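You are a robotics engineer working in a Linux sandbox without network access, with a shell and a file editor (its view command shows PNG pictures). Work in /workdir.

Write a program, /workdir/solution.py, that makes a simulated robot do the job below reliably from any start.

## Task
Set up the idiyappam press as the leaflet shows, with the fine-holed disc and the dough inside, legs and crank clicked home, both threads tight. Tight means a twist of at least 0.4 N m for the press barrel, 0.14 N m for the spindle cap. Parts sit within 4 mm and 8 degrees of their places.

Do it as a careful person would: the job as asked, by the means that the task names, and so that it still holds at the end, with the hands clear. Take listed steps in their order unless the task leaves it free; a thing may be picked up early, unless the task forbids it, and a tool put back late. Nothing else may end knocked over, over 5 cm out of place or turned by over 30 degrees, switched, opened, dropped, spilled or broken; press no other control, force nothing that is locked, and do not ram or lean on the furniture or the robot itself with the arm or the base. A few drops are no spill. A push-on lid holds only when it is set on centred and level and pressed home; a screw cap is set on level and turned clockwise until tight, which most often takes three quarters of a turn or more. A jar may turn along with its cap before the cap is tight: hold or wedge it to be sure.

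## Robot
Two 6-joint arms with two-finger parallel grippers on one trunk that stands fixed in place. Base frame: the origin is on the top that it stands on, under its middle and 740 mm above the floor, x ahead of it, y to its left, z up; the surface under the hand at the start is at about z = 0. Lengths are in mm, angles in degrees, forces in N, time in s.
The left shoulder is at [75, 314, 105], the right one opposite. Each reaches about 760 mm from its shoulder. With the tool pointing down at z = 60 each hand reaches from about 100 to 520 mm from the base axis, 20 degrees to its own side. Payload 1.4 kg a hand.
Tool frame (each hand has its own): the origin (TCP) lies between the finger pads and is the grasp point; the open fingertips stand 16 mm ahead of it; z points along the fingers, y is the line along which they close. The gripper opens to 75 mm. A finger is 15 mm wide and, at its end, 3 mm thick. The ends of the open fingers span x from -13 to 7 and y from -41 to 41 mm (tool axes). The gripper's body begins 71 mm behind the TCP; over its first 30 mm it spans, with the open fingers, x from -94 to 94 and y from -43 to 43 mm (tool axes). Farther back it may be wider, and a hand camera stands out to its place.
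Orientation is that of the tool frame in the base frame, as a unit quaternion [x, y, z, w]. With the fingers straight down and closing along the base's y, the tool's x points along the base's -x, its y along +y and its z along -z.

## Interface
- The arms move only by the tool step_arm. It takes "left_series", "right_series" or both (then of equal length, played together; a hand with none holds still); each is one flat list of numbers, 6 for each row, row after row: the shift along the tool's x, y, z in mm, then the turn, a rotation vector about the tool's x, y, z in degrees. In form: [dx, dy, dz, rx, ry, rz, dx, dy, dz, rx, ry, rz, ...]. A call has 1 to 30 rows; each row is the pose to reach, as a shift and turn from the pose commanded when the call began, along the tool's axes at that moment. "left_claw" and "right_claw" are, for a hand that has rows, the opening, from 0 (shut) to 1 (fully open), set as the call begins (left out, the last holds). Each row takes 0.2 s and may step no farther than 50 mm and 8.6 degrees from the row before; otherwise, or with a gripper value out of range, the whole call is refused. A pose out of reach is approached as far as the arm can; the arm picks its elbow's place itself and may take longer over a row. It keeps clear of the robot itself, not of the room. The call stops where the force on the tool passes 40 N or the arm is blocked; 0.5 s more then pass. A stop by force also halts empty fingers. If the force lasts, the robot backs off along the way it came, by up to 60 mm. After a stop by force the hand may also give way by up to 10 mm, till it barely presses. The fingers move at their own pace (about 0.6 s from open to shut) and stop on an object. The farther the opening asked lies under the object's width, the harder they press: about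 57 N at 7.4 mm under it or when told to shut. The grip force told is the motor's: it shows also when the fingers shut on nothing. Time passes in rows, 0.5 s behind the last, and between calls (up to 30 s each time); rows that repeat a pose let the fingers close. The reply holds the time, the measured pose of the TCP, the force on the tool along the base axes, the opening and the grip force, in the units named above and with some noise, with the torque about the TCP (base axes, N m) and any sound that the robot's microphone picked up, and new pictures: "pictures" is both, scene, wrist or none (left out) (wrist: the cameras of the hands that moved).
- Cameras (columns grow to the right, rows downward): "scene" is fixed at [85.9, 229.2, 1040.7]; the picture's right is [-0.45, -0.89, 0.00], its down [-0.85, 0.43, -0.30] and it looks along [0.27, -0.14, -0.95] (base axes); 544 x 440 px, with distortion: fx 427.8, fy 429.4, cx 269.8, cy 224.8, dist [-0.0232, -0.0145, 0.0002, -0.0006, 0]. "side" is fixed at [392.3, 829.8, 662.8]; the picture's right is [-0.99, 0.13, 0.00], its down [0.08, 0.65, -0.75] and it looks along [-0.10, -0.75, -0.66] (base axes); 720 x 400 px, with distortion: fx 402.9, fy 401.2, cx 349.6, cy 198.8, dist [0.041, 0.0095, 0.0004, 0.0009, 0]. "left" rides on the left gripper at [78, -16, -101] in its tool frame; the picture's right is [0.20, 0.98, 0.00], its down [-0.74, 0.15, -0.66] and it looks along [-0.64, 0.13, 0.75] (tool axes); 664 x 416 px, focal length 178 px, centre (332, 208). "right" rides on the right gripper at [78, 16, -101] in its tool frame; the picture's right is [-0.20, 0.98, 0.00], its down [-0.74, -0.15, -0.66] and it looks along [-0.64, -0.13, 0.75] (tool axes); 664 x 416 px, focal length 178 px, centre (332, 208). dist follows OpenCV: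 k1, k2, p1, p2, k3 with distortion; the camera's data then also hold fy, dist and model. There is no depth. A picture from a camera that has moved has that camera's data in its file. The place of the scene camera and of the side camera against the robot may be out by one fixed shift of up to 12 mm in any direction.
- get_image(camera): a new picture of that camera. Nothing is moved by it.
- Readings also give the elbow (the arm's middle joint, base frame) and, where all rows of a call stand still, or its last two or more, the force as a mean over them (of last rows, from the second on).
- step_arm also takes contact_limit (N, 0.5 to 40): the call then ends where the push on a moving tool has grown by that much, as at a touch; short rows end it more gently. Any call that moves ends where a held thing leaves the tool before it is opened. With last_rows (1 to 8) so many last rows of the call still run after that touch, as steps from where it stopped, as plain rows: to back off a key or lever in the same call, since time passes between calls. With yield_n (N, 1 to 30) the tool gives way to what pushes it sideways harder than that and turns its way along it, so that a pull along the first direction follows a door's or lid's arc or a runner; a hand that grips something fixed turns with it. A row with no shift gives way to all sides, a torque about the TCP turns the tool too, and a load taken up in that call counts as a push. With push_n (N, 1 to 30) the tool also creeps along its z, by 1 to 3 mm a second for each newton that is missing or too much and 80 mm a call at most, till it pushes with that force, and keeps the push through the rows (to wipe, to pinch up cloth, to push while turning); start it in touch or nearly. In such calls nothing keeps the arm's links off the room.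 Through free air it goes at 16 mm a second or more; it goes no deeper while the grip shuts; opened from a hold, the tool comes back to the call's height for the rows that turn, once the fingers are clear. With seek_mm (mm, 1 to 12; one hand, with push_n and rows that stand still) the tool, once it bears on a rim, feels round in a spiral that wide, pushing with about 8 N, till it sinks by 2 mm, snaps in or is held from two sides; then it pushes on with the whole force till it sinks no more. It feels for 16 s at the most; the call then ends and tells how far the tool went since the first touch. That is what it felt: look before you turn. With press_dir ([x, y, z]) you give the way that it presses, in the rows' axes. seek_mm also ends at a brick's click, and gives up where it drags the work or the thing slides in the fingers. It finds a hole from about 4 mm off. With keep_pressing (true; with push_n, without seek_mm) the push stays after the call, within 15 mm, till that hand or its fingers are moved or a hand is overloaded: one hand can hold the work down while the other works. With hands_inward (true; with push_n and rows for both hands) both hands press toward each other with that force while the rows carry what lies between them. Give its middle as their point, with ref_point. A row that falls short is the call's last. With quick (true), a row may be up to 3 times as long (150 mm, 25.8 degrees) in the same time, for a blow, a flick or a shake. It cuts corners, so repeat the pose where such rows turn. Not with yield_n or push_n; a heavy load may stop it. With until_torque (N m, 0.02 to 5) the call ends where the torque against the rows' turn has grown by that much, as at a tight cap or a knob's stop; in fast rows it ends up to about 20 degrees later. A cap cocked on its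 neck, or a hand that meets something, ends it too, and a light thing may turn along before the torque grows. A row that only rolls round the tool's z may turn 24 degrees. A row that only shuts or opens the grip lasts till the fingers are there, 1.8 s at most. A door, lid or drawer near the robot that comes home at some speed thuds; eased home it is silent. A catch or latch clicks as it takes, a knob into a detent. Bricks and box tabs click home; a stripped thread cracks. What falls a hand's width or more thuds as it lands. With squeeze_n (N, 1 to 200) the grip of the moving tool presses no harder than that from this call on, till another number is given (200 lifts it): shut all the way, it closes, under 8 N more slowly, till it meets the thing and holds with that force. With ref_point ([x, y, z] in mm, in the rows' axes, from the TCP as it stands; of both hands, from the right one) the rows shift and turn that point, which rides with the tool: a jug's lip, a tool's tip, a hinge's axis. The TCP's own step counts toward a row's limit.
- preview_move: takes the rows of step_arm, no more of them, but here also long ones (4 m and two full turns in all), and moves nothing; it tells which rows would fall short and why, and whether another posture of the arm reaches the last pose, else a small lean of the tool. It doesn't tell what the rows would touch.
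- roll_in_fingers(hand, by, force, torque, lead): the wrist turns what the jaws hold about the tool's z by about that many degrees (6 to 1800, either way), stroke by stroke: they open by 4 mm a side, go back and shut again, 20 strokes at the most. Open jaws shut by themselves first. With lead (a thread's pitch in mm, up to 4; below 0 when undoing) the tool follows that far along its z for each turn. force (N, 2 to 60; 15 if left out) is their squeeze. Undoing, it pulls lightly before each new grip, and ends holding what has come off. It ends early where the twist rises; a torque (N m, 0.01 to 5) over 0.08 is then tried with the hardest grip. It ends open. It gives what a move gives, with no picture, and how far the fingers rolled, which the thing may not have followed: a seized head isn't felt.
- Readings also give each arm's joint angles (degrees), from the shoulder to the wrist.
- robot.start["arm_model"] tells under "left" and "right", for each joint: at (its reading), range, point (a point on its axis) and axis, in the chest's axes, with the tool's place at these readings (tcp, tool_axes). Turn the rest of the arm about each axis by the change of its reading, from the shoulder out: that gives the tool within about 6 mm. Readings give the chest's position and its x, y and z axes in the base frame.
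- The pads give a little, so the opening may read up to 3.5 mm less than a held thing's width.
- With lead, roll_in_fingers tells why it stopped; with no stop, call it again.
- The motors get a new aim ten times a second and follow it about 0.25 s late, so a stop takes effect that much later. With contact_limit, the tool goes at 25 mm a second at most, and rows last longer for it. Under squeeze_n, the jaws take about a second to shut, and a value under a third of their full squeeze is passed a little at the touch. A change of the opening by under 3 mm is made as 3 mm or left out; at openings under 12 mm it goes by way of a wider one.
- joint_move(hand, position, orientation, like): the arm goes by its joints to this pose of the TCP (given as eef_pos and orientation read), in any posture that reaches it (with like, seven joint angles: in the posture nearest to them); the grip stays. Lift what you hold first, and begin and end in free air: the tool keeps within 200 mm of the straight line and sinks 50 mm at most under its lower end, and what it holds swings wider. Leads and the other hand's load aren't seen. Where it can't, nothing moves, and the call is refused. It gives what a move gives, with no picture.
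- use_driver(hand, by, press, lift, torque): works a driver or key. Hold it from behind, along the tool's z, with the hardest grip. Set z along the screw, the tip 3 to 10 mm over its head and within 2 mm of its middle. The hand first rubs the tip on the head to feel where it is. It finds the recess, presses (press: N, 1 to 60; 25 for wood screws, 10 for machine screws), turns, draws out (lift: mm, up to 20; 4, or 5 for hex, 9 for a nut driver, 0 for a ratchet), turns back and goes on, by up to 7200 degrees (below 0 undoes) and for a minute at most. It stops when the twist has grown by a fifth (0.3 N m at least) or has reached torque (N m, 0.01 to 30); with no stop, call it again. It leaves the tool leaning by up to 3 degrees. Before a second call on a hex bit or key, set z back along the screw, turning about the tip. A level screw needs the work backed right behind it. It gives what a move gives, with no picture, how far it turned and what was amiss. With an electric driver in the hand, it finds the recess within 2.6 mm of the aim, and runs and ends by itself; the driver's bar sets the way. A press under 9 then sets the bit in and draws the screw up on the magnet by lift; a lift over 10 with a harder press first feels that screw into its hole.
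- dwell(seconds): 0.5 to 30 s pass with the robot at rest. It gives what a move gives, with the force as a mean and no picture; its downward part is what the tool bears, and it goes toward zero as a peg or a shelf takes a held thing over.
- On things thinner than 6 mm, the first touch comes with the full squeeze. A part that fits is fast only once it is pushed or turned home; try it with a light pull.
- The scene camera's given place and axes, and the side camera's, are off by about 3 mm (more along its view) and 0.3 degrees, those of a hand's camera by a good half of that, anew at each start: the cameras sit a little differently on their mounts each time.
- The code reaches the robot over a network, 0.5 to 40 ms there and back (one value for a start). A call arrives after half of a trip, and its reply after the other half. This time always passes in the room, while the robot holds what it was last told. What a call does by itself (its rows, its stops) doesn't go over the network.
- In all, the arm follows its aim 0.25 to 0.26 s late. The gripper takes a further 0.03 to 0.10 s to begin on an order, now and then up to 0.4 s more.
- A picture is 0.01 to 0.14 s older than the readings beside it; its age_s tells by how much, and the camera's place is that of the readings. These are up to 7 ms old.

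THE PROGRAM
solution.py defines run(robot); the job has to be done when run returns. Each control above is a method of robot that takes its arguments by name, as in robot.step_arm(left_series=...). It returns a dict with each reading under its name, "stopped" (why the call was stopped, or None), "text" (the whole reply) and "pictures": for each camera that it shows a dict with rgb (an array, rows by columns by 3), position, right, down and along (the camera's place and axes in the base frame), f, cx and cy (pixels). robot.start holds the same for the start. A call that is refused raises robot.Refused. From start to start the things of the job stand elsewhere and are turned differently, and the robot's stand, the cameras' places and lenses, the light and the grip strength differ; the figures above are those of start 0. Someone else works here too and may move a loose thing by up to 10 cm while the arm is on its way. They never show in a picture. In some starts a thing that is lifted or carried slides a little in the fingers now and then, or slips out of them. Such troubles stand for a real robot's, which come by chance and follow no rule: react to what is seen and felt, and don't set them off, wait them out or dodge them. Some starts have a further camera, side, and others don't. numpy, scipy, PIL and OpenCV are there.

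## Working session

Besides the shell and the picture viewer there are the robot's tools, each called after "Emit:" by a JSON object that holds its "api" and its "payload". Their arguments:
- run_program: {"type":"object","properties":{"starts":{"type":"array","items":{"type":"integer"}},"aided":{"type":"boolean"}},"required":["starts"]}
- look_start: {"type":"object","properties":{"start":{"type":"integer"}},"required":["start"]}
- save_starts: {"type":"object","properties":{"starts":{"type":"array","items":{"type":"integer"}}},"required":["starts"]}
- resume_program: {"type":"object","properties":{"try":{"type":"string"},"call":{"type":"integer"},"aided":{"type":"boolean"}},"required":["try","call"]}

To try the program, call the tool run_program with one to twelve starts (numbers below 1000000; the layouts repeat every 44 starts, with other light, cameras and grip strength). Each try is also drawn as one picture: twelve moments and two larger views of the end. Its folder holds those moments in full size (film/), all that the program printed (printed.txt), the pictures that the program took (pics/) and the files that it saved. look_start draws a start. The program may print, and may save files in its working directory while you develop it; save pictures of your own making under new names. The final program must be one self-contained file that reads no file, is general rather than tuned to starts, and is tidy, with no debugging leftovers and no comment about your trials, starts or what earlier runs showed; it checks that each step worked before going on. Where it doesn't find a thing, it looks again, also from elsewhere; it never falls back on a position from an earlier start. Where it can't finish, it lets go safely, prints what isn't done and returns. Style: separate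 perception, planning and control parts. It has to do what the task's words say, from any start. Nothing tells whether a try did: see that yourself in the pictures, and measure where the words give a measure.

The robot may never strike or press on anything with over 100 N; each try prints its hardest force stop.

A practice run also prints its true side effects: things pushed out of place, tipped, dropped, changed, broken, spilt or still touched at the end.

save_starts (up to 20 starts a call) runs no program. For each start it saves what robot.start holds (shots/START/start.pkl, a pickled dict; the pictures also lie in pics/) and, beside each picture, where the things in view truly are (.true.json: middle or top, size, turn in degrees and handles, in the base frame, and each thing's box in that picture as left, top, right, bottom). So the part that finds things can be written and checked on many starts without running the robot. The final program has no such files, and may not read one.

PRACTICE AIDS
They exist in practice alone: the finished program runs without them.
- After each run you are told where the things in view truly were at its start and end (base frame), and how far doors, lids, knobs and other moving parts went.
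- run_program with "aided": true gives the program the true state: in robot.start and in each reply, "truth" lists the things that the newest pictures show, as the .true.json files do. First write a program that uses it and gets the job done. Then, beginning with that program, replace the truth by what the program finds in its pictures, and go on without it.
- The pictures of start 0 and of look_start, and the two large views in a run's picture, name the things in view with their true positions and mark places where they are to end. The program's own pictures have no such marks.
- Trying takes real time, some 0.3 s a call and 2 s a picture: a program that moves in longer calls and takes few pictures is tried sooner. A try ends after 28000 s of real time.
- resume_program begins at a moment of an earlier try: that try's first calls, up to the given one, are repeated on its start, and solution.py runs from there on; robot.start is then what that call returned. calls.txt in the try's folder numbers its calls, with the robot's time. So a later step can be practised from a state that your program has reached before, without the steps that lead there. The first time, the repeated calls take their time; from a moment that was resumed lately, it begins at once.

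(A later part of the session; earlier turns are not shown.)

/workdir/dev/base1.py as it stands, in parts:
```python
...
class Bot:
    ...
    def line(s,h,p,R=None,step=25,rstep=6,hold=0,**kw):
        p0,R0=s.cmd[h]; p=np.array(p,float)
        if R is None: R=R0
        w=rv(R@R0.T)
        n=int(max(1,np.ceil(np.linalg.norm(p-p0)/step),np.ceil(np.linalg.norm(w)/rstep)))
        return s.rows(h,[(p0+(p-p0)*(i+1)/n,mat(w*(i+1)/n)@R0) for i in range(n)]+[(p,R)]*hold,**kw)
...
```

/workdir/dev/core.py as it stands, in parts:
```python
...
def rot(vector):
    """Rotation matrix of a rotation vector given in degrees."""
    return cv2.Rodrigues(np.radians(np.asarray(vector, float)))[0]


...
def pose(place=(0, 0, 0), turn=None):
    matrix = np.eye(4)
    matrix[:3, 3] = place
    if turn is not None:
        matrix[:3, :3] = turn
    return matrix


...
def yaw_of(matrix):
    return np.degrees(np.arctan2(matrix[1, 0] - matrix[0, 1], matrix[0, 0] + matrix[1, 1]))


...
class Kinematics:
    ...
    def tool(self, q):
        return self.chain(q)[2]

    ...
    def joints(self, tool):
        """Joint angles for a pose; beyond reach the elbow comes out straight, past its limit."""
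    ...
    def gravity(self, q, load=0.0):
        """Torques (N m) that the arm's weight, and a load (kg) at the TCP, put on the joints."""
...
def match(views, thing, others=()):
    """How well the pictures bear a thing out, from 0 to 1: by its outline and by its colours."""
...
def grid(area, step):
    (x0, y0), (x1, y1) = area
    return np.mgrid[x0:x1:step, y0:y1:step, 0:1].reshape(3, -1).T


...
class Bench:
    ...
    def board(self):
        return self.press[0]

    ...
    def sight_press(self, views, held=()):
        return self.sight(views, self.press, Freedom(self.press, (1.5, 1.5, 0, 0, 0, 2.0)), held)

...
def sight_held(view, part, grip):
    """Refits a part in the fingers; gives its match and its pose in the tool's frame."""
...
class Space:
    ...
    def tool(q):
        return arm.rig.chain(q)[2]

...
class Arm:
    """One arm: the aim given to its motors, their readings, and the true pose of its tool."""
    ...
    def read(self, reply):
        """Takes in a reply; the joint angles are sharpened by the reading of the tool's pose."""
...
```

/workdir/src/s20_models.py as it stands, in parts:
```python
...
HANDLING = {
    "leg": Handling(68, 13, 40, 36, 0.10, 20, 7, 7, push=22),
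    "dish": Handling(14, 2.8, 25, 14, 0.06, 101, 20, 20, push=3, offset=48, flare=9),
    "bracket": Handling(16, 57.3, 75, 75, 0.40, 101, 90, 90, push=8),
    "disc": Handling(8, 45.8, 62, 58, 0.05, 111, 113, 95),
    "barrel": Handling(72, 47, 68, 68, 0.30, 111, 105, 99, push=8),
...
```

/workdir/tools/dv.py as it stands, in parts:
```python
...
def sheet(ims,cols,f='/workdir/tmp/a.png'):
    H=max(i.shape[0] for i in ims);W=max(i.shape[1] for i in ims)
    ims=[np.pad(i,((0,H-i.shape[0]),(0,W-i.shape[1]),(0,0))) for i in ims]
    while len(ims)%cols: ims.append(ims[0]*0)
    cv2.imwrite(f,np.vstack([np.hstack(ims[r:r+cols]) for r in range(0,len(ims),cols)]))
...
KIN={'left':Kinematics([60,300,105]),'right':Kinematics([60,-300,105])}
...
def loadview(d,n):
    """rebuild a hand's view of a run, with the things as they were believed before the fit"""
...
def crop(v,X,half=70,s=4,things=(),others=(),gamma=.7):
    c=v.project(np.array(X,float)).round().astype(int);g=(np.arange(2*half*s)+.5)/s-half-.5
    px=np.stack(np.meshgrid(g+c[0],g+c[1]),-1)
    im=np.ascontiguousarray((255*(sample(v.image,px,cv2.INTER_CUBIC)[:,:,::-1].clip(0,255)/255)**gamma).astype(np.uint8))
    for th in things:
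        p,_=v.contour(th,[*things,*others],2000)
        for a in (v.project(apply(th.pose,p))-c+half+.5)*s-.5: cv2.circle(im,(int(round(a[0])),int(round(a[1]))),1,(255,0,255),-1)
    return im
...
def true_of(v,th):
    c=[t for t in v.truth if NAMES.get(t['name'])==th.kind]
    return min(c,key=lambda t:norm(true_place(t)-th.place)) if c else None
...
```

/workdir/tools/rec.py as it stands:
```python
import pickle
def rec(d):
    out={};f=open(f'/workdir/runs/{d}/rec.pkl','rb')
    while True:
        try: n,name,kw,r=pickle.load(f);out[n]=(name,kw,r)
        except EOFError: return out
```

```bash
cd /workdir && echo S4; awk '$1>=384 && $1<=400' runs/023_start4/out.txt | cut -c1-240; echo S6; awk '$1>=160 && $1<=192' runs/023_start6/out.txt | cut -c1-240
```

```text
S4
 384  fingers 68 -> 67.8
 386  sight_press 0.68 board@[297.5 117.5  -0. ] err[-2.5 -5.5 -0. ] yaw-0.8 tilt 0.0/0 | barrel@[297.8 117.8  99. ] err[-1.9 -5.4  0. ] yaw-20.8 tilt 0.0/0 trim [-1.4 -1.2  1.3 -1.1  1.1  2.4]
 386  sight_part 0.36 barrel@[297.6 117.7  99.3] err[-2.1 -5.5  0.3] yaw-12.0 tilt 0.0/0 trim [-1.9 -1.4  1.2 -1.   0.6  2. ]
 386  === STEP 8 set in the dough clock 598.2 cpu 64.69
 387  travel left [289.6 -46.9  95. ] -42 19 gap 54.9
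 388  sight_part 0.81 dough@[289.6 -46.9   4. ] err[-2.4 -5.9 -0. ] yaw0.0 tilt 0.0/0 trim [ 1.8  1.2 -2.9  0.8 -0.4  0.3]
 389  approach z 71.98 miss [ 1.7 -1.2 -1.1] [ 0.1 -0.3  0. ] F [ 1.6 -1.4  1.5] gap 54.9
 390  approach z 59.98 miss [ 0.  -0.  -0.5] [ 0.1 -0.2 -0. ] F [ 0.7 -1.5  1.7] gap 54.9
 391  sight_part 0.69 dough@[289.6 -46.8   4.2] err[-2.4 -5.8  0.2] yaw0.0 tilt 0.0/0 trim [ 0.3  2.2 -3.1  0.4  1.   1.3]
 392  approach z 54.18 miss [-0.6 -1.   0.9] [-0.1 -0.2 -0.2] F [-0.1 -1.6  1.6] gap 54.9
 393  approach z 50.18 miss [0.3 0.1 0.6] [ 0.3 -0.1 -0.2] F [-0.6 -0.6  1.5] gap 54.9
 394  fingers 0 -> 30.8
 396  travel left [298.  117.4 238.2] -37 19 gap 30.8
 397  sight_held 0.26 dough@[299.8 114.9 194.2] err[-2.2 -4.1  0.2] yaw0.0 tilt 0.3/0 moved [-0.1 -0.2  0.1] [ 0.2 -0.2 -0.1]
 397  !!! SETBACK the dough does not show in the fingers
 397  !!! SETBACK still holding
 397  Traceback (most recent call last):
S6
 160  sight_press 0.55 board@[273.9 120.5  -0. ] err[ 2.9 -8.5 -0. ] yaw0.8 tilt 0.0/0 | leg@[242.3 174.2   7. ] err[ 2.3 -8.8  0. ] yaw-0.0 tilt 0.0/0 trim [ 0.8  1.3 -1.2 -0.4 -2.2 -0.3]
 160  sight_fitted 0.84 dish@[275.7 120.6  20.5] err[ 2.7 -8.4  0.5] yaw-0.0 tilt 0.4/0 off [1.8 0.1 0.5]
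 160  === STEP 4 set in the bracket clock 254.4 cpu 56.28
 161  travel left [231.8 335.4  65. ] -33 4 gap 75.0
 162  sight_part 0.67 bracket@[231.4 335.2   4. ] err[ 1.8 -8.7  0. ] yaw0.2 tilt 0.0/0 trim [-1.8  2.6 -0.5 -2.3 -0.1 -1.9]
 163  approach z 42.01 miss [0.2 0.  0.5] [-0.3  0.   0.3] F [0.4 0.1 1.4] gap 75.0
 164  approach z 30.01 miss [ 0.7  0.4 -0.7] [-0.3  0.1  0.3] F [ 0.  -0.3  2.3] gap 75.0
 165  sight_part 0.67 bracket@[231.4 335.1   4. ] err[ 1.9 -8.9  0. ] yaw0.3 tilt 0.0/0 trim [-3.1  4.2 -1.7 -3.2 -0.6 -3. ]
 166  approach z 24.03 miss [-0.2  0.3 -0.5] [-0.3  0.2  0.4] F [0.4 0.  2.1] gap 75.0
 167  approach z 20.03 miss [-1.5  0.3 -0.1] [-0.3  0.2  0.5] F [ 1.4 -1.2  1.3] gap 75.0
 168  fingers 0 -> 57.6
 170  travel left [273.  121.2 131.8] -37 4 gap 57.3
 171  sight_held 0.51 bracket@[269.3 123.3 117.3] err[ 1.7 -7.6  2.3] yaw-2.4 tilt 0.8/1 moved [-0.5  0.1 -0.7] [ 0.2 -0.3 -0.9]
 171  sight_press 0.54 board@[274.1 120.6  -0. ] err[ 3.1 -8.4 -0. ] yaw0.7 tilt 0.0/0 | dish@[275.8 120.6  20. ] err[ 2.8 -8.4 -0. ] yaw0.0 tilt 0.0/0 trim [-0.2  0.4  0.2 -1.3 -0.2  0.1]
 171  TRUE-taken [ 0.6 -0.  -2.7] tilt 1 0.66
 172  approach z 111.0 miss [-0.6  0.4  1.4] [-0.2  0.3  1. ] F [ 0.8  0.4 -1.8] gap 57.3
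 173  approach z 106.0 miss [-0.1  0.5 -0.3] [0.1 0.2 0.1] F [-0.3  0.3 -2.1] gap 57.3
 174  sight_held 0.47 bracket@[273.7 121.3 106. ] err[ 2.2 -7.9  2. ] yaw-2.6 tilt 0.7/1 moved [-0.8  0.3 -0.5] [ 0.1  0.2 -0.5]
 174  sight_press 0.49 board@[274.1 120.6  -0. ] err[ 3.1 -8.4 -0. ] yaw0.7 tilt 0.0/0 | dish@[275.8 120.7  20. ] err[ 2.8 -8.3 -0. ] yaw0.0 tilt 0.0/0 trim [-0.8  0.8 -0.6 -0.9 -0.6  1.1]
 174  TRUE-taken [ 0.   0.  -2.6] tilt 1 0.61
 175  approach z 100.67 miss [ 0.1 -0.3  1. ] [-0.1 -0.1 -0.8] F [ 0.9 -0.2 -2.4] gap 57.0
 176  approach z 95.33 miss [0.4 0.1 5.8] [-0.4 -0.3 -0.5] F [ 3.3 -2.1  6.3] gap 57.0
 177  press 3 hd -37.05 lag -0.54 miss [-0.1  0.2  2.2] z 101.3 F [-0.7  1.9  0.2] M -0.11 gap 57.0
 178  press 6 hd -37.05 lag -0.53 miss [-0.   0.2  2.1] z 101.15 F [-1.   1.5  2.7] M -0.05 gap 57.0
 180  sight_held 0.5 bracket@[272.  122.  114.5] err[ 2.4 -9.2  1.5] yaw-2.5 tilt 0.4/0 moved [-0.5  0.1 -0.7] [ 0.3  0.2 -0.9]
 180  sight_press 0.6 board@[273.9 120.5  -0. ] err[ 2.9 -8.5 -0. ] yaw0.8 tilt 0.0/0 | dish@[275.6 120.5  20. ] err[ 2.6 -8.5 -0. ] yaw-0.0 tilt 0.0/0 trim [-0.7  1.  -0.5 -1.3 -1.6 -0.8]
 180  TRUE-taken [-0.6  0.3 -2. ] tilt 0 0.12
 181  approach z 111.0 miss [-1.   0.5  0.1] [-0.1  0.2 -0.3] F [ 0.7 -0.1 -1. ] gap 57.0
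 182  approach z 106.0 miss [0.2 0.3 0.3] [-0.1  0.2 -0.2] F [-0.5  0.6 -2. ] gap 57.0
 183  sight_held 0.5 bracket@[273.8 120.9 106.6] err[ 2.3 -8.3  1.6] yaw-2.6 tilt 0.4/0 moved [-0.8  0.3 -0.4] [ 0.2  0.4 -0.7]
 183  sight_press 0.6 board@[274.  120.5  -0. ] err[ 3.  -8.5 -0. ] yaw0.8 tilt 0.0/0 | dish@[275.7 120.5  20. ] err[ 2.7 -8.5 -0. ] yaw0.0 tilt 0.0/0 trim [-0.2  1.6 -1.1 -0.6 -0.9 -0.3]
 183  TRUE-taken [-0. -0. -2.] tilt 0 0.0
 184  approach z 100.67 miss [0.7 0.8 0.5] [-0.1  0.5 -0.2] F [ 2.3 -2.3 -1.9] gap 57.0
 185  approach z 95.33 miss [0.6 0.2 5.7] [-0.7 -0.4 -0.3] F [ 4.4 -1.6  3.4] gap 57.0
 186  press 3 hd -37.18 lag -0.23 miss [0.5 0.7 2.1] z 101.18 F [-1.3  1.5 -0.6] M -0.1 gap 57.0
 187  press 6 hd -37.18 lag -0.27 miss [0.5 0.6 2. ] z 101.02 F [0.5 0.5 2.7] M -0.06 gap 57.0
 189  sight_held 0.49 bracket@[272.1 122.5 112.4] err[ 2.6 -8.7  1.4] yaw-2.3 tilt 0.4/0 moved [-0.6  0.1 -0.6] [ 0.3  0.2 -1. ]
 189  sight_press 0.51 board@[274.  120.6  -0. ] err[ 3.  -8.4 -0. ] yaw0.9 tilt 0.0/0 | dish@[275.7 120.6  20. ] err[ 2.7 -8.4 -0. ] yaw-0.0 tilt 0.0/0 trim [-0.3  1.  -0.7 -1.1 -1.  -0.1]
 189  TRUE-taken [-0.5  0.2 -2.1] tilt 0 0.55
 190  approach z 111.0 miss [-2.6  1.6 -0.7] [-0.   0.4 -0. ] F [-3.1  2.  -5.8] gap 57.0
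 191  approach z 106.0 miss [-0.2  0.2 -0.7] [ 0.   0.3 -0. ] F [-0.2 -0.8 -1. ] gap 57.0
 192  sight_held 0.49 bracket@[275.1 121.  105.5] err[ 2.5 -7.2  1.5] yaw-2.7 tilt 0.6/1 moved [-0.8  0.4 -0.4] [ 0.2  0.6 -0.4]
 192  sight_press 0.64 board@[274.  120.6  -0. ] err[ 3.  -8.4 -0. ] yaw0.8 tilt 0.0/0 | dish@[275.8 120.7  20. ] err[ 2.8 -8.3 -0. ] yaw-0.0 tilt 0.0/0 trim [ 0.3  1.1 -0.9 -1.2  1.4  1.8]
 192  TRUE-taken [ 0.  -0.5 -1.9] tilt 1 0.04
```

```bash
cd /workdir && export OMP_NUM_THREADS=1 && cat > tmp/v1.py <<'EOF'
import sys;sys.path.insert(0,'tools')
from dv import *
ims=[]
for n in (171,174):
    v=loadview('023_start6',n);p=v.held
    v.bench.sight_press([v],[p]);q,g=sight_held(v,p,v.grip)
    print(q,yaw_of(p.pose),true_of(v,p)['yaw'],yaw_of(v.bench.board.pose),true_of(v,v.bench.board)['yaw'])
    ims.append(crop(v,p.place,110,3,[p]))
    ims.append(crop(v,p.place,110,3,[]))
sheet(ims,2)
EOF
python tmp/v1.py; for k in dish dough disc leg piston crank bracket barrel cap; do echo -n "$k: "; for d in runs/02[23]_start*; do awk -v k=$k '/STEP/{on=($0 ~ "set in the "k)} on&&/fingers 0 /{printf "%s",$NF; f=1} on&&f&&/travel/{printf "/%s ",$NF;f=0}' $d/out.txt; done; echo; done
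```

```text
0.5090858261825452 31.591634176637452 -86.0 -89.30664966665745 -90.0
0.4672417912725265 30.209637890740908 -87.0 -89.25600418528212 -90.0
dish: 2.1/2.1 2.7/2.7 2.1/2.1 2.6/2.6 2.8/2.8 1.7/1.7 1.6/1.6 2.7/2.7 2.2/1.9 1.4/1.4 2.4/2.4 1.4/1.1 1.4/1.4 
dough: 32.5/32.5 32.6/32.6 33.2/32.9 31.2/31.2 30.4/30.4 30.8/30.8 31.3/31.3 31.3/31.3 32.5/32.5 30.2/30.2 
disc: 45.5/45.5 45.7/45.7 45.8/45.8 45.2/29.9 45.8/45.8 45.5/45.5 45.6/45.6 45.6/45.6 45.8/45.8 0.0/30.1 45.5/45.5 45.4/45.4 
leg: 13.0/13.0 13.0/13.0 13.0/13.0 12.9/12.9 12.9/12.9 12.9/12.9 12.9/12.9 12.9/12.9 12.9/12.9 12.9/12.9 12.9/12.9 12.9/12.9 13.3/13.3 13.0/13.0 13.0/13.0 13.0/13.0 13.0/13.0 12.9/12.9 12.9/12.9 12.9/12.9 12.9/12.9 12.9/12.9 12.9/12.9 13.0/13.0 13.0/13.0 13.0/13.0 13.2/13.2 12.9/12.9 12.9/12.9 13.0/13.0 12.9/12.9 12.9/12.9 12.9/12.9 12.9/12.9 12.9/12.9 13.0/13.0 13.0/13.0 13.0/13.0 
piston: 12.0/12.0 11.9/11.9 11.9/11.9 11.7/11.7 11.9/11.9 11.8/11.8 12.0/12.0 11.5/11.5 11.9/11.9 
crank: 20.7/20.7 20.6/20.6 20.8/20.8 20.6/20.6 20.8/20.8 20.8/20.8 20.6/20.6 20.5/20.5 
bracket: 57.5/57.5 57.0/57.0 57.0/57.0 57.5/57.5 57.4/57.4 57.1/57.1 57.4/57.4 57.6/57.3 56.9/56.9 57.4/57.4 57.2/57.2 
barrel: 47.3/47.3 47.6/47.6 47.6/47.6 47.3/47.3 47.2/47.2 46.8/46.8 47.4/47.4 47.4/47.4 47.2/47.2 46.8/46.8 
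cap: 57.1/57.1 57.4/57.4 57.5/57.5 57.4/57.4 57.0/57.0 57.4/57.4 57.4/57.4 57.2/57.2 
```

View /workdir/tmp/a.png

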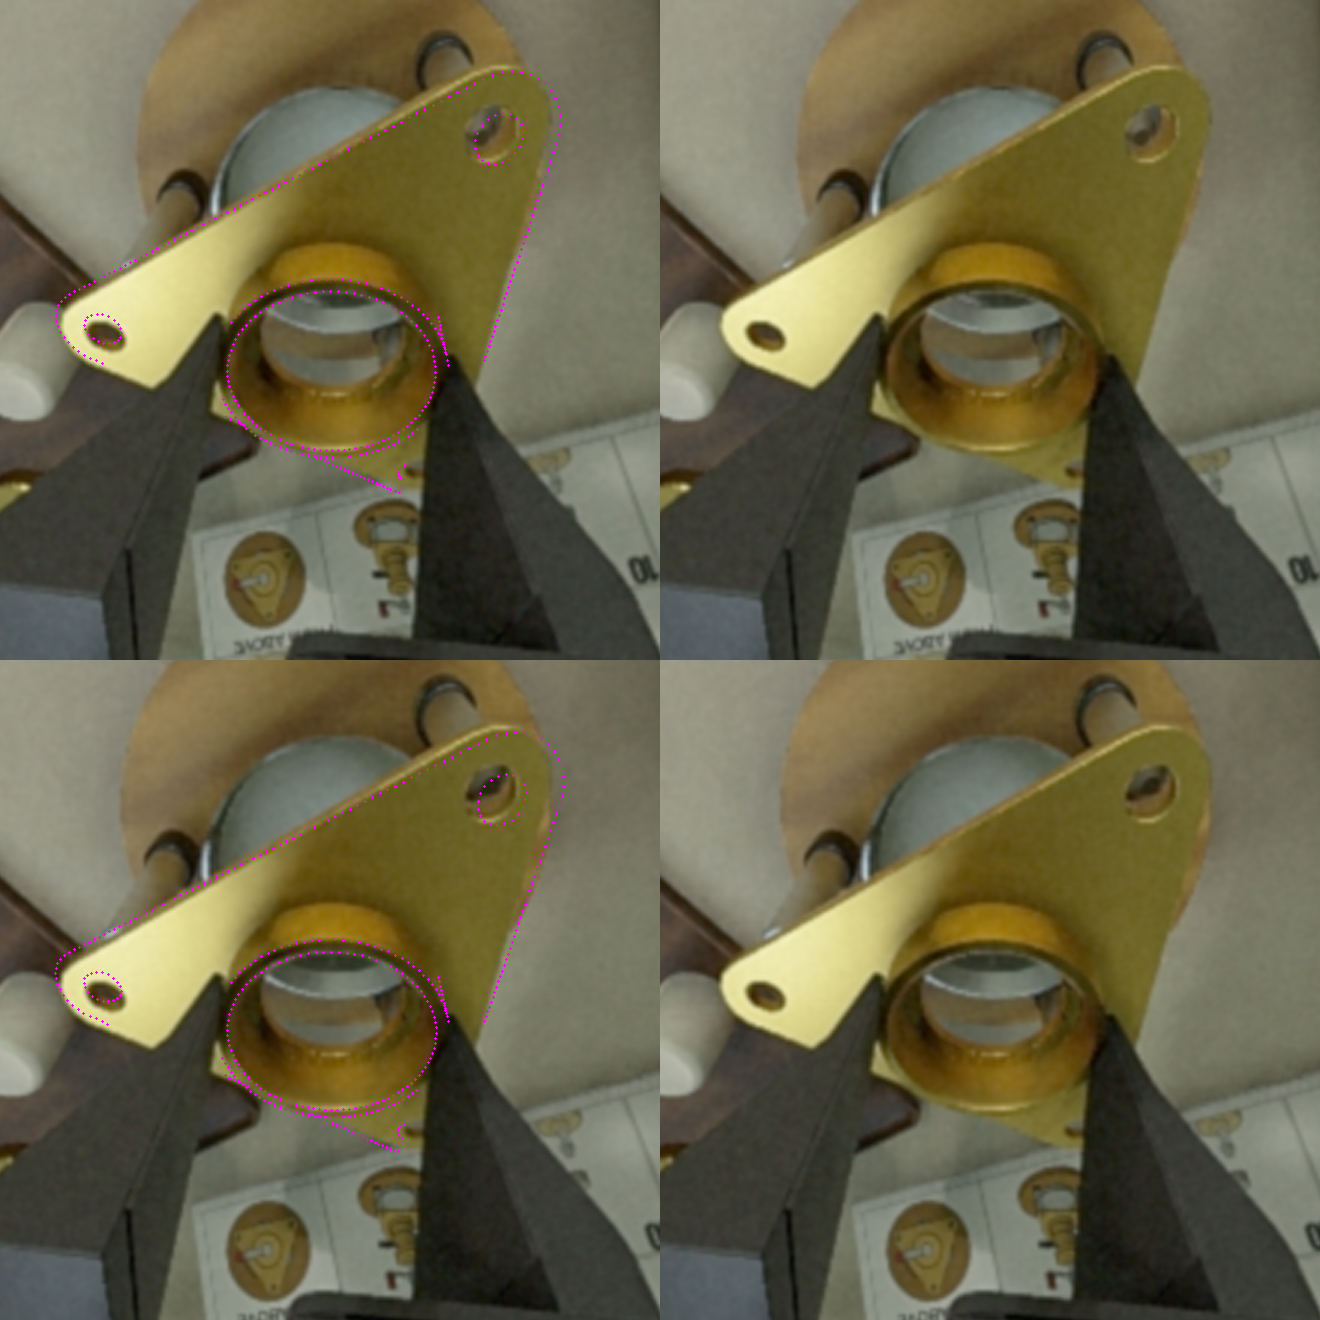

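```bash
cd /workdir && for k in leg dish bracket disc barrel dough piston cap crank; do echo "$k: "; for d in runs/023_start*; do awk -v k=$k '/STEP/{on=($0 ~ "set in the "k); c=0} on&&/TRUE-taken/{c++; if(c==2){gsub(/ +/," "); sub(/.*taken /,""); sub(/tilt /,"t"); printf "%s; ",$0}}' $d/out.txt; done; echo; done; grep -h -c "press [0-9]* hd" runs/023_start*/out.txt | tr '\n' ' '
```

```text
leg: 
[ 0.7 -0.3 0.2] t0 0.03; [ 0.1 -0.1 0.6] t1 0.18; [-0.5 -0.2 0.3] t0 0.2; [ 0.9 -0.1 -0.2] t0 0.25; [ 0.4 -0. -1.2] t0 0.39; [ 1. -0.2 -0.1] t1 2.03; [ 0.7 -0.5 0.1] t1 0.63; [-0. 0.2 0.1] t0 0.43; [-0.1 -1.1 -0.2] t1 0.32; [ 0.6 -0.6 -0.2] t0 0.43; [ 0.4 -0.7 -0. ] t0 0.11; [-0.1 -0.6 0.4] t1 0.45; [ 0.9 -0. 0.3] t0 0.26; [ 0.3 -0.5 -0.5] t0 0.32; [ 0.4 0.4 -0.5] t0 0.75; [-0.4 0.3 0.4] t0 0.4; [-0.4 0.2 -0.1] t0 0.21; [-1. 0. -0.1] t0 0.28; [-0.2 -0.3 1.2] t0 0.21; [ 0.7 -0.7 -0.4] t0 0.45; [ 0.2 -0.8 -0. ] t0 0.12; [ 0.4 0.5 -1.5] t0 0.35; [ 0.6 0.6 -0. ] t1 0.58; [ 1.1 0.1 -0.1] t0 0.43; 
dish: 
[ 1.1 1.4 -0.3] t1 0.4; [ 1.2 1.8 -0.9] t1 0.25; [1.9 1.1 0.3] t1 0.95; [ 0.8 -0.5 -1.3] t0 0.21; [ 2.2 2.1 -0.9] t2 1.85; [-0.7 1. -3.3] t2 2.65; [ 3.1 0.8 -3.7] t2 2.39; [ 2. -2.3 -2.9] t2 2.58; 
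bracket: 
[ 0.2 0.2 -1.3] t1 0.42; [ 0. -0.5 -0.9] t1 0.52; [ 0.8 -0.3 -1.3] t0 0.33; [-0.3 0. -1. ] t1 0.44; [ 0. 0. -2.6] t1 0.61; [-0.7 -0.1 -1. ] t1 0.55; [-0.4 -0.2 0.1] t0 0.24; [-1. -0.4 -0.9] t0 0.22; 
disc: 
[ 1.9 -0.2 0.7] t0 0.65; [-1.4 0.2 0.9] t0 0.26; [ 0.2 -0.1 -1.2] t1 1.21; [-0.6 0.1 0.7] t1 0.63; [-1. 0.3 -0.5] t1 0.62; [ 1.4 -0.5 -0.1] t0 0.49; [-1.1 -0.8 0.6] t0 0.2; 
barrel: 
[ 0.7 -0.1 -0.4] t0 0.12; [-1.3 -0.2 -0.6] t0 0.3; [ 1.1 -0.7 -1.6] t1 1.26; [ 0.7 -0.5 -0.1] t1 0.7; [-0.2 0.5 -0.8] t1 0.17; [ 0.2 0.4 -0.1] t1 0.51; [ 0.5 -0.7 -1.6] t1 0.58; 
dough: 
[-1.3 -1.3 -0.4] t1 0.89; [-1.1 -0.2 -0.3] t0 0.28; [-0.1 0.2 -1. ] t0 0.42; [-0.5 0.1 -0.7] t0 0.28; [-2.5 -1.5 -2.4] t2 0.47; [-0.4 -0. -0.4] t1 0.88; 
piston: 
[-0.3 -0.9 0.3] t0 0.47; [-0.2 0. -0.6] t1 1.0; [-1.1 -0.3 -0.9] t1 0.82; [ 1.1 0.1 -1. ] t1 0.83; [-1.7 -1.6 -0.5] t0 0.23; [-0.5 0.1 -0.7] t0 0.46; 
cap: 
[ 2.5 -0.8 -2.1] t2 2.05; [ 1.3 -0.7 -1.2] t1 1.24; [ 0.1 -0.2 -0.9] t0 0.52; [ 2.1 -0.4 -1.5] t2 2.12; [ 1.7 0.6 -1.1] t2 1.86; [-0.3 -0.3 -1. ] t1 0.73; 
crank: 
[-0.1 0.2 -1.2] t0 0.4; [-0.7 -0.4 -1.4] t0 0.38; [-0.6 -0.7 -1.4] t0 0.11; [ 0.2 -0.1 -0.8] t1 0.32; [-1. -0.4 -1.3] t0 0.31; [-0.1 -0.6 -1.7] t1 0.47; 
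27 27 19 34 28 29 28 29 
```

```bash
cd /workdir && export OMP_NUM_THREADS=1 && cat > tmp/fr.py <<'EOF'
import sys,re;sys.path.insert(0,'tools')
from dv import *
from rec import rec
class R0: pass
out=[]
for d in sys.argv[1:]:
    R=rec(d);kinds={};held={}
    txt=open(f'runs/{d}/out.txt').read().split('\n');cur=None;H=None
    for l in txt:
        m=re.match(r'\s*(\d+)\s+(\S+) (.*)',l)
        if not m: continue
        n=int(m[1])
        if m[2]=='===': cur=m[3].split()[5] if 'set in' in m[3] else None
        if m[2]=='fingers': H=cur if m[3].startswith('0 ') else None
        if m[2]=='approach': kinds[n]=H
    arms={h:Arm.__new__(Arm) for h in KIN}
    for h,a in arms.items(): a.name=h;a.sign=1 if h=='right' else -1;a.kinematics=KIN[h];a.aim=None;a.joints=None
    for n,(name,kw,r) in R.items():
        if name=='get_image': continue
        for h,a in arms.items():
            q0=a.joints;a.read(r);K=a.kinematics
            if name=='joint_move' and kw['hand']==h: a.aim=K.joints(pose(kw['position'],Rotation.from_quat(kw['orientation']).as_matrix()))
            if name=='step_arm' and f'{h}_series' in kw:
                row=kw[f'{h}_series'][-6:];old=a.aim;a.aim=K.joints(K.tool(a.aim)@pose(row[:3],rot(row[3:])))
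                if r['stopped']: a.aim=a.joints.copy()
                elif n in kinds:
                    load=HANDLING[kinds[n]].mass if kinds[n] else 0
                    g=K.gravity(a.joints,load);lead=-(g-K.gravity(a.joints))/Arm.STIFFNESS
                    out.append((d,h,n,a.joints-q0,a.aim-a.joints-lead,g,a.aim-old,a.joints,load))
pickle.dump(out,open('tmp/fr.pkl','wb'))
EOF
python tmp/fr.py 022_start{2,3} 023_start{0,1,4,5,7,8,9}; cat > tmp/fr2.py <<'EOF'
import pickle,numpy as np,matplotlib;matplotlib.use('Agg');import matplotlib.pyplot as plt
o=[x for x in pickle.load(open('tmp/fr.pkl','rb')) if x[8]==0]
mv,lag,g=(np.array([x[i] for x in o]) for i in(3,4,5));ids=sorted({x[:2] for x in o});c=np.array([ids.index(x[:2]) for x in o])
f,ax=plt.subplots(2,6,figsize=(20,8))
for j in range(6):
    m=abs(mv[:,j])>.08
    ax[0,j].scatter(g[m,j],lag[m,j],c=c[m],s=6,cmap='tab20');ax[0,j].set_ylim(-1.2,1.2);ax[0,j].grid()
    ax[1,j].scatter(mv[:,j].clip(-3,3),lag[:,j],c=c,s=6,cmap='tab20');ax[1,j].set_ylim(-1.2,1.2);ax[1,j].grid()
plt.tight_layout();plt.savefig('tmp/a.png',dpi=80)
EOF
python tmp/fr2.py
```

```text
Traceback (most recent call last):
  File "/workdir/tmp/fr2.py", line 1, in <module>
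    import pickle,numpy as np,matplotlib;matplotlib.use('Agg');import matplotlib.pyplot as plt
    ^^^^^^^^^^^^^^^^^^^^^^^^^^^^^^^^^^^^
ModuleNotFoundError: No module named 'matplotlib'
```

```bash
cd /workdir && export OMP_NUM_THREADS=1 && cat > tools/plot.py <<'EOF'
import numpy as np,cv2
def scatter(x,y,c=None,xr=None,yr=None,W=330,H=300,title=''):
    im=np.full((H,W,3),255,np.uint8);xr=xr or (np.min(x),np.max(x)+1e-9);yr=yr or (np.min(y),np.max(y)+1e-9)
    X=lambda v:int(10+(v-xr[0])/(xr[1]-xr[0])*(W-20));Y=lambda v:int(H-10-(v-yr[0])/(yr[1]-yr[0])*(H-20))
    for t in np.linspace(*yr,7): cv2.line(im,(0,Y(t)),(W,Y(t)),(220,220,220));cv2.putText(im,f'{t:.2f}',(0,Y(t)),0,.3,(0,0,0))
    for t in np.linspace(*xr,5): cv2.line(im,(X(t),0),(X(t),H),(220,220,220));cv2.putText(im,f'{t:.1f}',(X(t)-10,H-1),0,.3,(0,0,0))
    pal=np.random.default_rng(1).integers(0,230,(100,3))
    for i,(a,b) in enumerate(zip(x,y)): cv2.circle(im,(X(a),Y(b)),2,tuple(int(v) for v in pal[0 if c is None else c[i]]),-1)
    cv2.putText(im,title,(40,12),0,.45,(0,0,255));return im
EOF
cat > tmp/fr2.py <<'EOF'
import sys;sys.path.insert(0,'tools')
from dv import *
from plot import scatter
o=[x for x in pickle.load(open('tmp/fr.pkl','rb')) if x[8]==0]
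mv,lag,g=(np.array([x[i] for x in o]) for i in(3,4,5));ids=sorted({x[:2] for x in o});c=np.array([ids.index(x[:2]) for x in o])
ims=[]
for j in range(4):
    m=abs(mv[:,j])>.08
    ims.append(scatter(g[m,j] if j else mv[m,j].clip(-3,3),lag[m,j],c[m],yr=(-1.2,1.2),title=f'j{j} lag vs gravity'))
for j in range(4): ims.append(scatter(mv[:,j].clip(-3,3),lag[:,j],c,yr=(-1.2,1.2),title=f'j{j} lag vs move'))
sheet(ims,4)
EOF
python tmp/fr2.py
```

```text
(no output)
```

View /workdir/tmp/a.png

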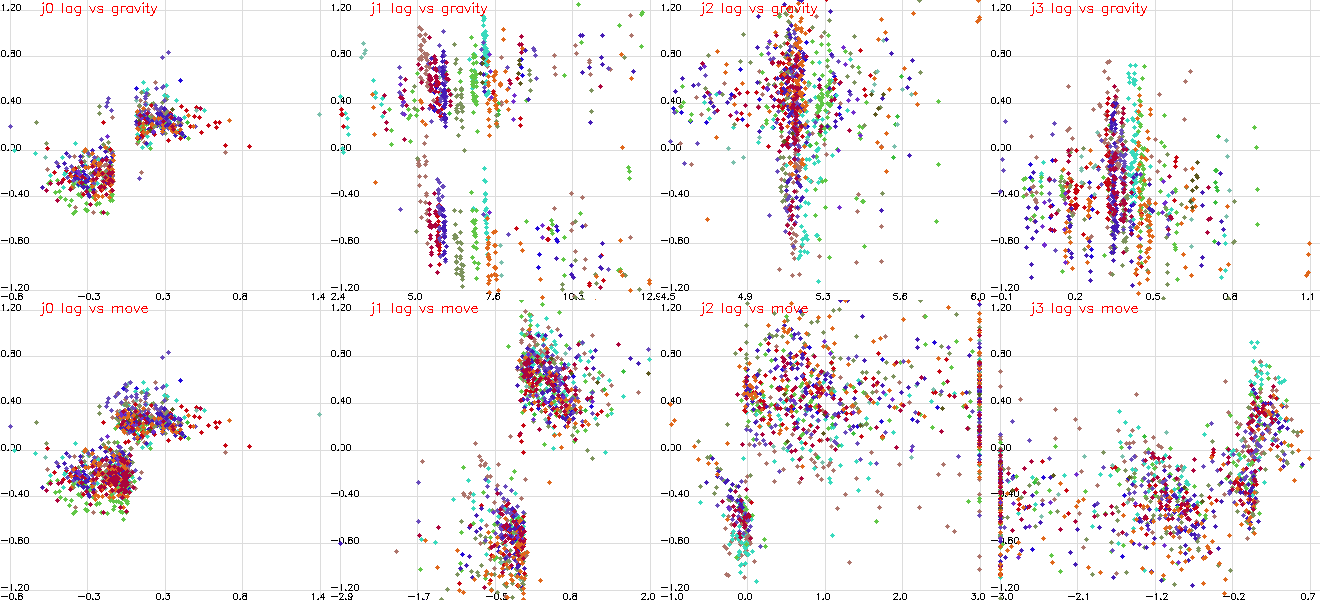

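```bash
cd /workdir && export OMP_NUM_THREADS=1 && cat > tmp/fr3.py <<'EOF'
import sys;sys.path.insert(0,'tools')
from dv import *
o=pickle.load(open('tmp/fr.pkl','rb'))
for d,a,b in (('023_start8',160,260),('023_start0',160,200)):
  last=0
  for x in o:
    if x[0]==d and a<=x[2]<=b:
        if x[2]>last+2: print(x[7].round(),x[5][1:3].round(1))
        last=x[2];print(x[2],x[1][0],x[8],'daim',x[6][:4],'mv',x[3][:4],'lag',x[4][:4])
EOF
python tmp/fr3.py
```

```text
[-26.  20.  -9.  69.   7. -19.] [7.9 5.2]
167 l 0 daim [-0.43  0.3   4.09 -3.91] mv [-0.21  0.32  3.31 -3.86] lag [-0.42  0.95 -0.13 -0.12]
168 l 0 daim [-0.18  0.18  3.15 -3.26] mv [-0.22  0.1   3.26 -3.36] lag [-0.39  1.03 -0.23 -0.01]
169 l 0 daim [ 0.    0.26  3.07 -3.24] mv [-0.09  0.88  2.08 -2.49] lag [-0.29  0.42  0.76 -0.76]
170 l 0 daim [-0.   -1.27  3.63 -3.8 ] mv [-0.09 -0.05  3.56 -3.73] lag [-0.21 -0.81  0.83 -0.83]
171 l 0 daim [ 0.77  1.65  2.84 -3.25] mv [ 0.39  0.16  3.28 -3.64] lag [ 0.17  0.68  0.39 -0.44]
172 l 0 daim [ 0.1   0.6   1.84 -2.37] mv [ 0.09  0.76  1.67 -2.24] lag [ 0.18  0.52  0.56 -0.57]
174 l 0 daim [-0.88  0.18  1.09 -1.35] mv [-0.37  0.35  0.76 -0.96] lag [-0.32  0.35  0.89 -0.96]
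175 l 0 daim [ 0.84  0.    0.89 -1.14] mv [ 0.32  0.01  1.45 -1.53] lag [ 0.2   0.33  0.33 -0.56]
[-27.  26. -20.  77.   9.  -5.] [8.8 5.2]
180 l 0.06 daim [-0.48  0.91  1.08  0.  ] mv [-0.43  0.91  0.38  0.26] lag [-0.33  0.46  0.41 -0.08]
181 l 0.06 daim [-0.21 -1.66  1.82 -2.28] mv [-0.23 -0.1   1.12 -1.48] lag [-0.31 -1.1   1.11 -0.87]
183 l 0.06 daim [ 0.   -0.71  2.04 -1.83] mv [-0.09 -0.97  2.83 -2.31] lag [-0.22 -0.83  0.32 -0.38]
184 l 0.06 daim [ 0.77 -0.    1.07 -1.12] mv [ 0.4  -0.01  0.35 -0.62] lag [ 0.15 -0.83  1.04 -0.87]
185 l 0.06 daim [ 0.   -0.09  1.79 -1.62] mv [-0.01  0.    2.02 -1.78] lag [ 0.16 -0.92  0.8  -0.72]
186 l 0.06 daim [ 0.   -0.07  1.29 -1.28] mv [ 0.01 -0.02  1.67 -1.53] lag [ 0.16 -0.98  0.42 -0.48]
187 l 0.06 daim [ 0.   -0.05  1.02 -1.12] mv [ 0.02  0.03  0.55 -0.79] lag [ 0.13 -1.05  0.88 -0.81]
188 l 0.06 daim [-0.76 -0.04  1.5  -1.48] mv [-0.35 -0.03  1.81 -1.64] lag [-0.28 -1.07  0.57 -0.65]
189 l 0.06 daim [ 0.    0.    1.09 -1.22] mv [-0.08  0.02  0.7  -1.  ] lag [-0.2  -1.09  0.96 -0.87]
190 l 0.06 daim [ 0.72  1.72  1.39 -1.41] mv [ 0.33  0.06  1.77 -1.63] lag [ 0.19  0.57  0.58 -0.65]
191 l 0.06 daim [ 0.    0.18  0.94 -1.14] mv [ 0.02  0.35  0.7  -1.1 ] lag [ 0.17  0.41  0.82 -0.7 ]
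192 l 0.06 daim [ 0.    0.    1.22 -1.25] mv [ 0.    0.04  1.17 -1.19] lag [ 0.17  0.37  0.87 -0.75]
193 l 0.06 daim [ 0.    0.21  1.13 -1.27] mv [ 0.04  0.01  1.49 -1.34] lag [ 0.14  0.56  0.51 -0.68]
194 l 0.06 daim [-0.74  0.28  0.79 -1.19] mv [-0.36  0.33  0.44 -0.87] lag [-0.24  0.51  0.87 -1.  ]
195 l 0.06 daim [ 0.76  0.2   1.2  -1.43] mv [ 0.3   0.21  1.42 -1.68] lag [ 0.22  0.51  0.66 -0.75]
196 l 0.06 daim [ 0.    0.25  0.84 -1.11] mv [ 0.02  0.23  0.77 -1.14] lag [ 0.2   0.54  0.73 -0.71]
197 l 0.06 daim [ 0.    0.29  0.96 -1.15] mv [ 0.03  0.26  0.99 -1.2 ] lag [ 0.17  0.57  0.7  -0.65]
[ -5. -10.  39.  54.   1.  13.] [3.5 4.9]
205 l 0 daim [ 0.7   1.71  4.82 -5.94] mv [ 0.73  1.32  5.21 -5.99] lag [ 0.25  0.48  0.3  -0.31]
206 l 0 daim [ 0.    0.79  2.09 -2.97] mv [-0.03  0.91  2.   -2.91] lag [ 0.28  0.36  0.39 -0.37]
208 l 0 daim [ 0.05  0.35  1.11 -1.62] mv [ 0.02  0.58  0.84 -1.32] lag [ 0.31  0.13  0.66 -0.67]
209 l 0 daim [-0.   -0.    0.88 -1.25] mv [ 0.16  0.41  0.7  -1.  ] lag [ 0.15 -0.28  0.85 -0.92]
[-38.  29. -27.  81.   0. -10.] [10.5  5.9]
214 l 0.4 daim [-0.14  0.43  1.83 -0.  ] mv [-0.16  0.77  0.65  0.52] lag [-0.34  0.76  0.17  0.47]
215 l 0.4 daim [-0.11  0.    1.31 -2.72] mv [-0.15  0.04  1.36 -2.19] lag [-0.3   0.73  0.13  0.01]
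217 l 0.4 daim [-0.06 -1.82  1.74 -1.39] mv [-0.03 -0.08  1.61 -1.11] lag [-0.33 -1.01  0.26 -0.31]
218 l 0.4 daim [-0.   -0.5   1.56 -1.41] mv [-0.09 -0.7   1.47 -1.44] lag [-0.24 -0.81  0.36 -0.22]
219 l 0.4 daim [ 0.   -0.1   1.51 -1.3 ] mv [ 0.   -0.21  1.57 -1.41] lag [-0.24 -0.71  0.3  -0.12]
[-68.  51. -44.  57.   0.  -1.] [12.   5.5]
227 l 0 daim [-0.32 -2.16  8.48 -6.78] mv [-0.23  0.09  6.95 -5.34] lag [-0.27 -1.43  1.35 -1.41]
228 l 0 daim [-0.09 -0.9   3.89 -3.66] mv [-0.15 -1.55  5.43 -4.91] lag [-0.21 -0.78 -0.18 -0.16]
230 l 0 daim [ 0.    1.62  0.75 -0.91] mv [-0.    0.08  0.43 -0.56] lag [-0.21  0.77  0.14 -0.51]
231 l 0 daim [ 0.75  0.15  0.88 -0.97] mv [ 0.35  0.1   0.5  -1.  ] lag [ 0.19  0.82  0.52 -0.48]
[-67.  51. -43.  56.   0.  -1.] [11.9  5.5]
241 l 0 daim [-0.33 -0.23  7.11 -6.16] mv [-0.14  0.6   7.36 -6.34] lag [-0.3   0.02  0.07 -0.31]
242 l 0 daim [-0.1  -1.43  2.98 -2.9 ] mv [-0.06 -0.34  3.02 -2.72] lag [-0.35 -1.08  0.03 -0.49]
244 l 0 daim [-0.07 -0.57  1.51 -1.65] mv [-0.04 -0.31  0.53 -1.06] lag [-0.38 -1.33  1.01 -1.08]
245 l 0 daim [-0.02 -0.3   1.57 -1.36] mv [-0.07 -0.59  2.29 -2.01] lag [-0.34 -1.04  0.29 -0.43]
[-39.  10.   0.  53.  -0.  -1.] [7.2 5.7]
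250 l 0.05 daim [ 0.34 -1.81  3.22 -2.87] mv [ 0.41 -1.63  2.72 -2.45] lag [ 0.16 -0.91  0.76 -0.75]
251 l 0.05 daim [ 0.   -0.3   1.42 -1.4 ] mv [ 0.07 -0.05  1.11 -1.04] lag [ 0.09 -1.16  1.07 -1.11]
253 l 0.05 daim [-0.59 -0.38  1.09 -1.03] mv [-0.34 -0.53  1.47 -1.45] lag [-0.16 -1.02  0.69 -0.69]
[-1. -4. 36. 58.  6. 43.] [4.1 4.7]
163 l 0 daim [-0.23  1.49  4.93 -5.79] mv [-0.35  1.4   4.88 -5.5 ] lag [-0.29  0.34  0.48 -0.6 ]
164 l 0 daim [-0.    0.81  2.06 -3.12] mv [-0.12  0.99  2.24 -3.46] lag [-0.17  0.16  0.3  -0.26]
166 l 0 daim [ 0.71  0.21  0.93 -1.29] mv [ 0.45  0.33  0.82 -1.16] lag [ 0.1   0.05  0.41 -0.39]
167 l 0 daim [-0.88  0.26  0.67 -1.05] mv [-0.27 -0.01  0.53 -0.87] lag [-0.52  0.32  0.54 -0.56]
[-36.  30. -27.  84.   1.  -0.] [10.4  5.7]
172 l 0.4 daim [-0.24  0.6   1.65 -1.24] mv [-0.22  0.4   1.78 -1.53] lag [-0.08  0.82  0.52 -0.79]
173 l 0.4 daim [ 0.54 -0.03  1.55 -1.55] mv [ 0.22 -0.07  1.92 -1.77] lag [ 0.24  0.87  0.14 -0.58]
175 l 0.4 daim [-0.   -1.7   1.49 -1.47] mv [ 0.12 -0.15  1.09 -1.19] lag [ 0.12 -0.69  0.54 -0.84]
176 l 0.4 daim [-0.55 -0.25  1.66 -1.46] mv [-0.21 -0.19  2.07 -1.61] lag [-0.22 -0.75  0.14 -0.71]
177 l 0.4 daim [-0.04 -0.2   1.18 -1.22] mv [-0.04 -0.27  0.95 -1.1 ] lag [-0.22 -0.68  0.37 -0.8 ]
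[-66.  54. -48.  71.   2.   2.] [11.9  5.2]
185 l 0 daim [-0.42 -3.12 10.45 -7.9 ] mv [-0.34 -1.64 10.4  -8.52] lag [-0.2  -1.02  0.15 -0.24]
186 l 0 daim [-0.04 -0.83  3.48 -3.06] mv [ 0.   -0.44  2.7  -2.4 ] lag [-0.24 -1.41  0.93 -0.9 ]
188 l 0 daim [-0.07 -0.61  2.23 -1.86] mv [-0.09 -0.98  2.79 -2.42] lag [-0.23 -1.03  0.37 -0.34]
189 l 0 daim [ 0.    2.21 -0.9  -0.  ] mv [-0.1   0.11  0.23 -0.55] lag [-0.12  1.07 -0.77  0.21]
[-58.  -5.  25.  46. -33. -46.] [4.7 5.5]
200 l 0 daim [-0.61  0.83  3.61 -3.76] mv [-0.36  0.55  3.61 -3.7 ] lag [-0.29  0.35  0.4  -0.34]
```

```bash
cd /workdir && export OMP_NUM_THREADS=1 && cat > tmp/fr4.py <<'EOF'
import sys;sys.path.insert(0,'tools')
from dv import *
from rec import rec
R=rec('023_start8')
a=Arm.__new__(Arm);a.name='left';a.sign=-1;a.kinematics=KIN['left']
for n in range(179,200):
    name,kw,r=R[n]
    if 'left_eef_pos' not in r: print(n,name,list(r));continue
    a.read(r);print(n,name[:4],r['clock'],len(kw.get('left_series',[]))//6,np.array(kw.get('left_series',[0]*6)[-6:]),r['left_eef_pos'],np.array(r['left_joint angles'])[[1,3,4]],a.joints[1:4])
o=[x for x in pickle.load(open('tmp/fr.pkl','rb')) if x[3][2]>.3 and x[3][3]<-.3 and abs(x[3][1])>.15]
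L=np.array([x[4][1:4]-np.sign(x[3][1:4])*Arm.FRICTION[1:4] for x in o]);print(len(L),L.mean(0),L.std(0));print(np.corrcoef(L.T))
EOF
python tmp/fr4.py
```

```text
179 get_image ['stopped', 'taken', 'truth']
180 step 281.2 3 [ 5.28 -2.69  9.74  0.42  2.08  0.15] [376.8, 104.8, 135.0] [25.9 70.2 76.9] [ 25.89 -19.83  76.88]
181 step 282.1 2 [-2.11 -1.81 -1.68  0.18 -2.06  0.55] [377.9, 102.7, 130.6] [25.8 71.3 75.4] [ 25.79 -18.71  75.4 ]
182 get_image ['stopped', 'taken', 'truth']
183 step 283.2 2 [ 0.87  0.8   4.4   0.04 -0.49  0.08] [376.3, 102.6, 124.3] [24.8 74.1 73.1] [ 24.81 -15.88  73.08]
184 step 284.1 2 [-0.68  5.66  3.9  -0.11 -0.18 -0.74] [378.8, 104.1, 122.8] [24.8 74.5 72.5] [ 24.8  -15.53  72.46]
185 step 285.1 2 [ 1.29  1.27  7.05 -0.01  0.08 -0.01] [378.3, 104.3, 113.9] [24.8 76.5 70.7] [ 24.81 -13.51  70.68]
186 step 286.0 2 [ 0.57  0.89  5.11  0.01 -0.07  0.01] [378.0, 104.5, 106.7] [24.8 78.2 69.2] [ 24.79 -11.84  69.16]
187 step 286.9 2 [ 0.1   0.7   4.17  0.01 -0.15  0.02] [378.9, 104.2, 104.0] [24.8 78.7 68.4] [ 24.82 -11.28  68.37]
188 step 287.8 2 [ 1.86 -3.73  6.93  0.11  0.12  0.74] [376.9, 102.6, 96.3] [24.8 80.5 66.7] [24.79 -9.47 66.73]
189 step 288.8 2 [ 0.31  0.82  4.76  0.01 -0.12  0.02] [377.7, 101.7, 93.0] [24.8 81.2 65.7] [24.81 -8.77 65.73]
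190 step 289.9 3 [ 2.58  7.53 15.42 -0.22  1.55 -0.98] [377.9, 104.0, 84.9] [24.9 83.  64.1] [24.87 -7.   64.1 ]
191 step 290.8 2 [ 0.29  0.89  5.19  0.   -0.02  0.  ] [379.1, 103.4, 79.6] [25.2 83.7 63. ] [25.22 -6.29 63.01]
192 step 291.7 2 [ 1.16  0.94  5.15  0.   -0.03  0.  ] [378.7, 103.6, 74.3] [25.3 84.9 61.8] [25.26 -5.13 61.81]
193 step 292.6 2 [ 1.01  1.09  6.07 -0.    0.07 -0.01] [377.6, 104.5, 67.7] [25.3 86.4 60.5] [25.27 -3.64 60.47]
194 step 293.6 2 [ 0.54 -3.86  5.99  0.1   0.02  0.74] [377.5, 101.8, 63.7] [25.6 86.8 59.6] [25.6 -3.2 59.6]
195 step 294.5 2 [ 0.25  5.99  5.58 -0.09 -0.16 -0.74] [378.5, 103.6, 56.2] [25.8 88.2 57.9] [25.81 -1.79 57.92]
196 step 295.4 2 [ 0.54  0.89  5.13  0.   -0.01  0.  ] [379.3, 103.3, 51.4] [26.  89.  56.8] [26.04 -1.02 56.77]
197 step 296.3 2 [ 1.19  1.05  5.75 -0.01  0.1  -0.02] [379.1, 103.6, 45.5] [26.3 90.  55.6] [26.3  -0.03 55.57]
198 step 297.4 3 [ 0.87  0.3   0.18 -0.97  0.31  0.14] [378.5, 103.0, 45.4] [26.3 89.9 55.7] [26.33 -0.09 55.68]
199 step 298.4 2 [-2.58 -3.14 -6.21  0.52 -0.81  0.34] [378.3, 102.6, 45.9] [26.3 89.9 55.7] [26.28 -0.11 55.7 ]
838 [-0.13  0.03 -0.08] [0.34 0.39 0.31]
[[ 1.   -0.68  0.54]
 [-0.68  1.   -0.83]
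 [ 0.54 -0.83  1.  ]]
```

```bash
cd /workdir && export OMP_NUM_THREADS=1 && cat > tmp/fr5.py <<'EOF'
import sys;sys.path.insert(0,'tools')
from dv import *
from rec import rec
from plot import scatter
O=pickle.load(open('tmp/fr.pkl','rb'));Rs={d:rec(d) for d in {x[0] for x in O}}
prev={(x[0],x[2]):x for x in O}
o=[x for x in O if x[3][2]>.3 and x[3][3]<-.3]
r=np.array([(x[4][2]-.42-(x[4][3]+.38))/2 for x in o]);ids=sorted({x[:2] for x in o});c=np.array([ids.index(x[:2]) for x in o])
def last(x):
    for k in (1,2):
        if (x[0],x[2]-k) in prev: y=prev[x[0],x[2]-k];return (y[4][2]-.42-(y[4][3]+.38))/2
    return 1.5
F={'daim2':[x[6][2] for x in o],'daim1':[x[6][1] for x in o],'prev':[last(x) for x in o],'z':[KIN[x[1]].tool(x[7])[2,3] for x in o],'q2':[x[7][2] for x in o],'q1':[x[7][1] for x in o],
 'rows':[len(Rs[x[0]][x[2]][1][x[1]+'_series'])/6+np.random.rand()*.5 for x in o],'lag1':[x[4][1] for x in o],'n':[x[2] for x in o],'run':c+np.random.rand(len(c))*.5,'aimz%10':[KIN[x[1]].tool(x[7]+x[4])[2,3]%10 for x in o],'clock':[Rs[x[0]][x[2]][2]['clock']%1 for x in o]}
sheet([scatter(np.array(v).clip(-60,700 if k in('n','z','q2','q1','run') else 10),r,c,yr=(-.9,.9),title=k) for k,v in F.items()],4)
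EOF
python tmp/fr5.py
```

```text
(no output)
```

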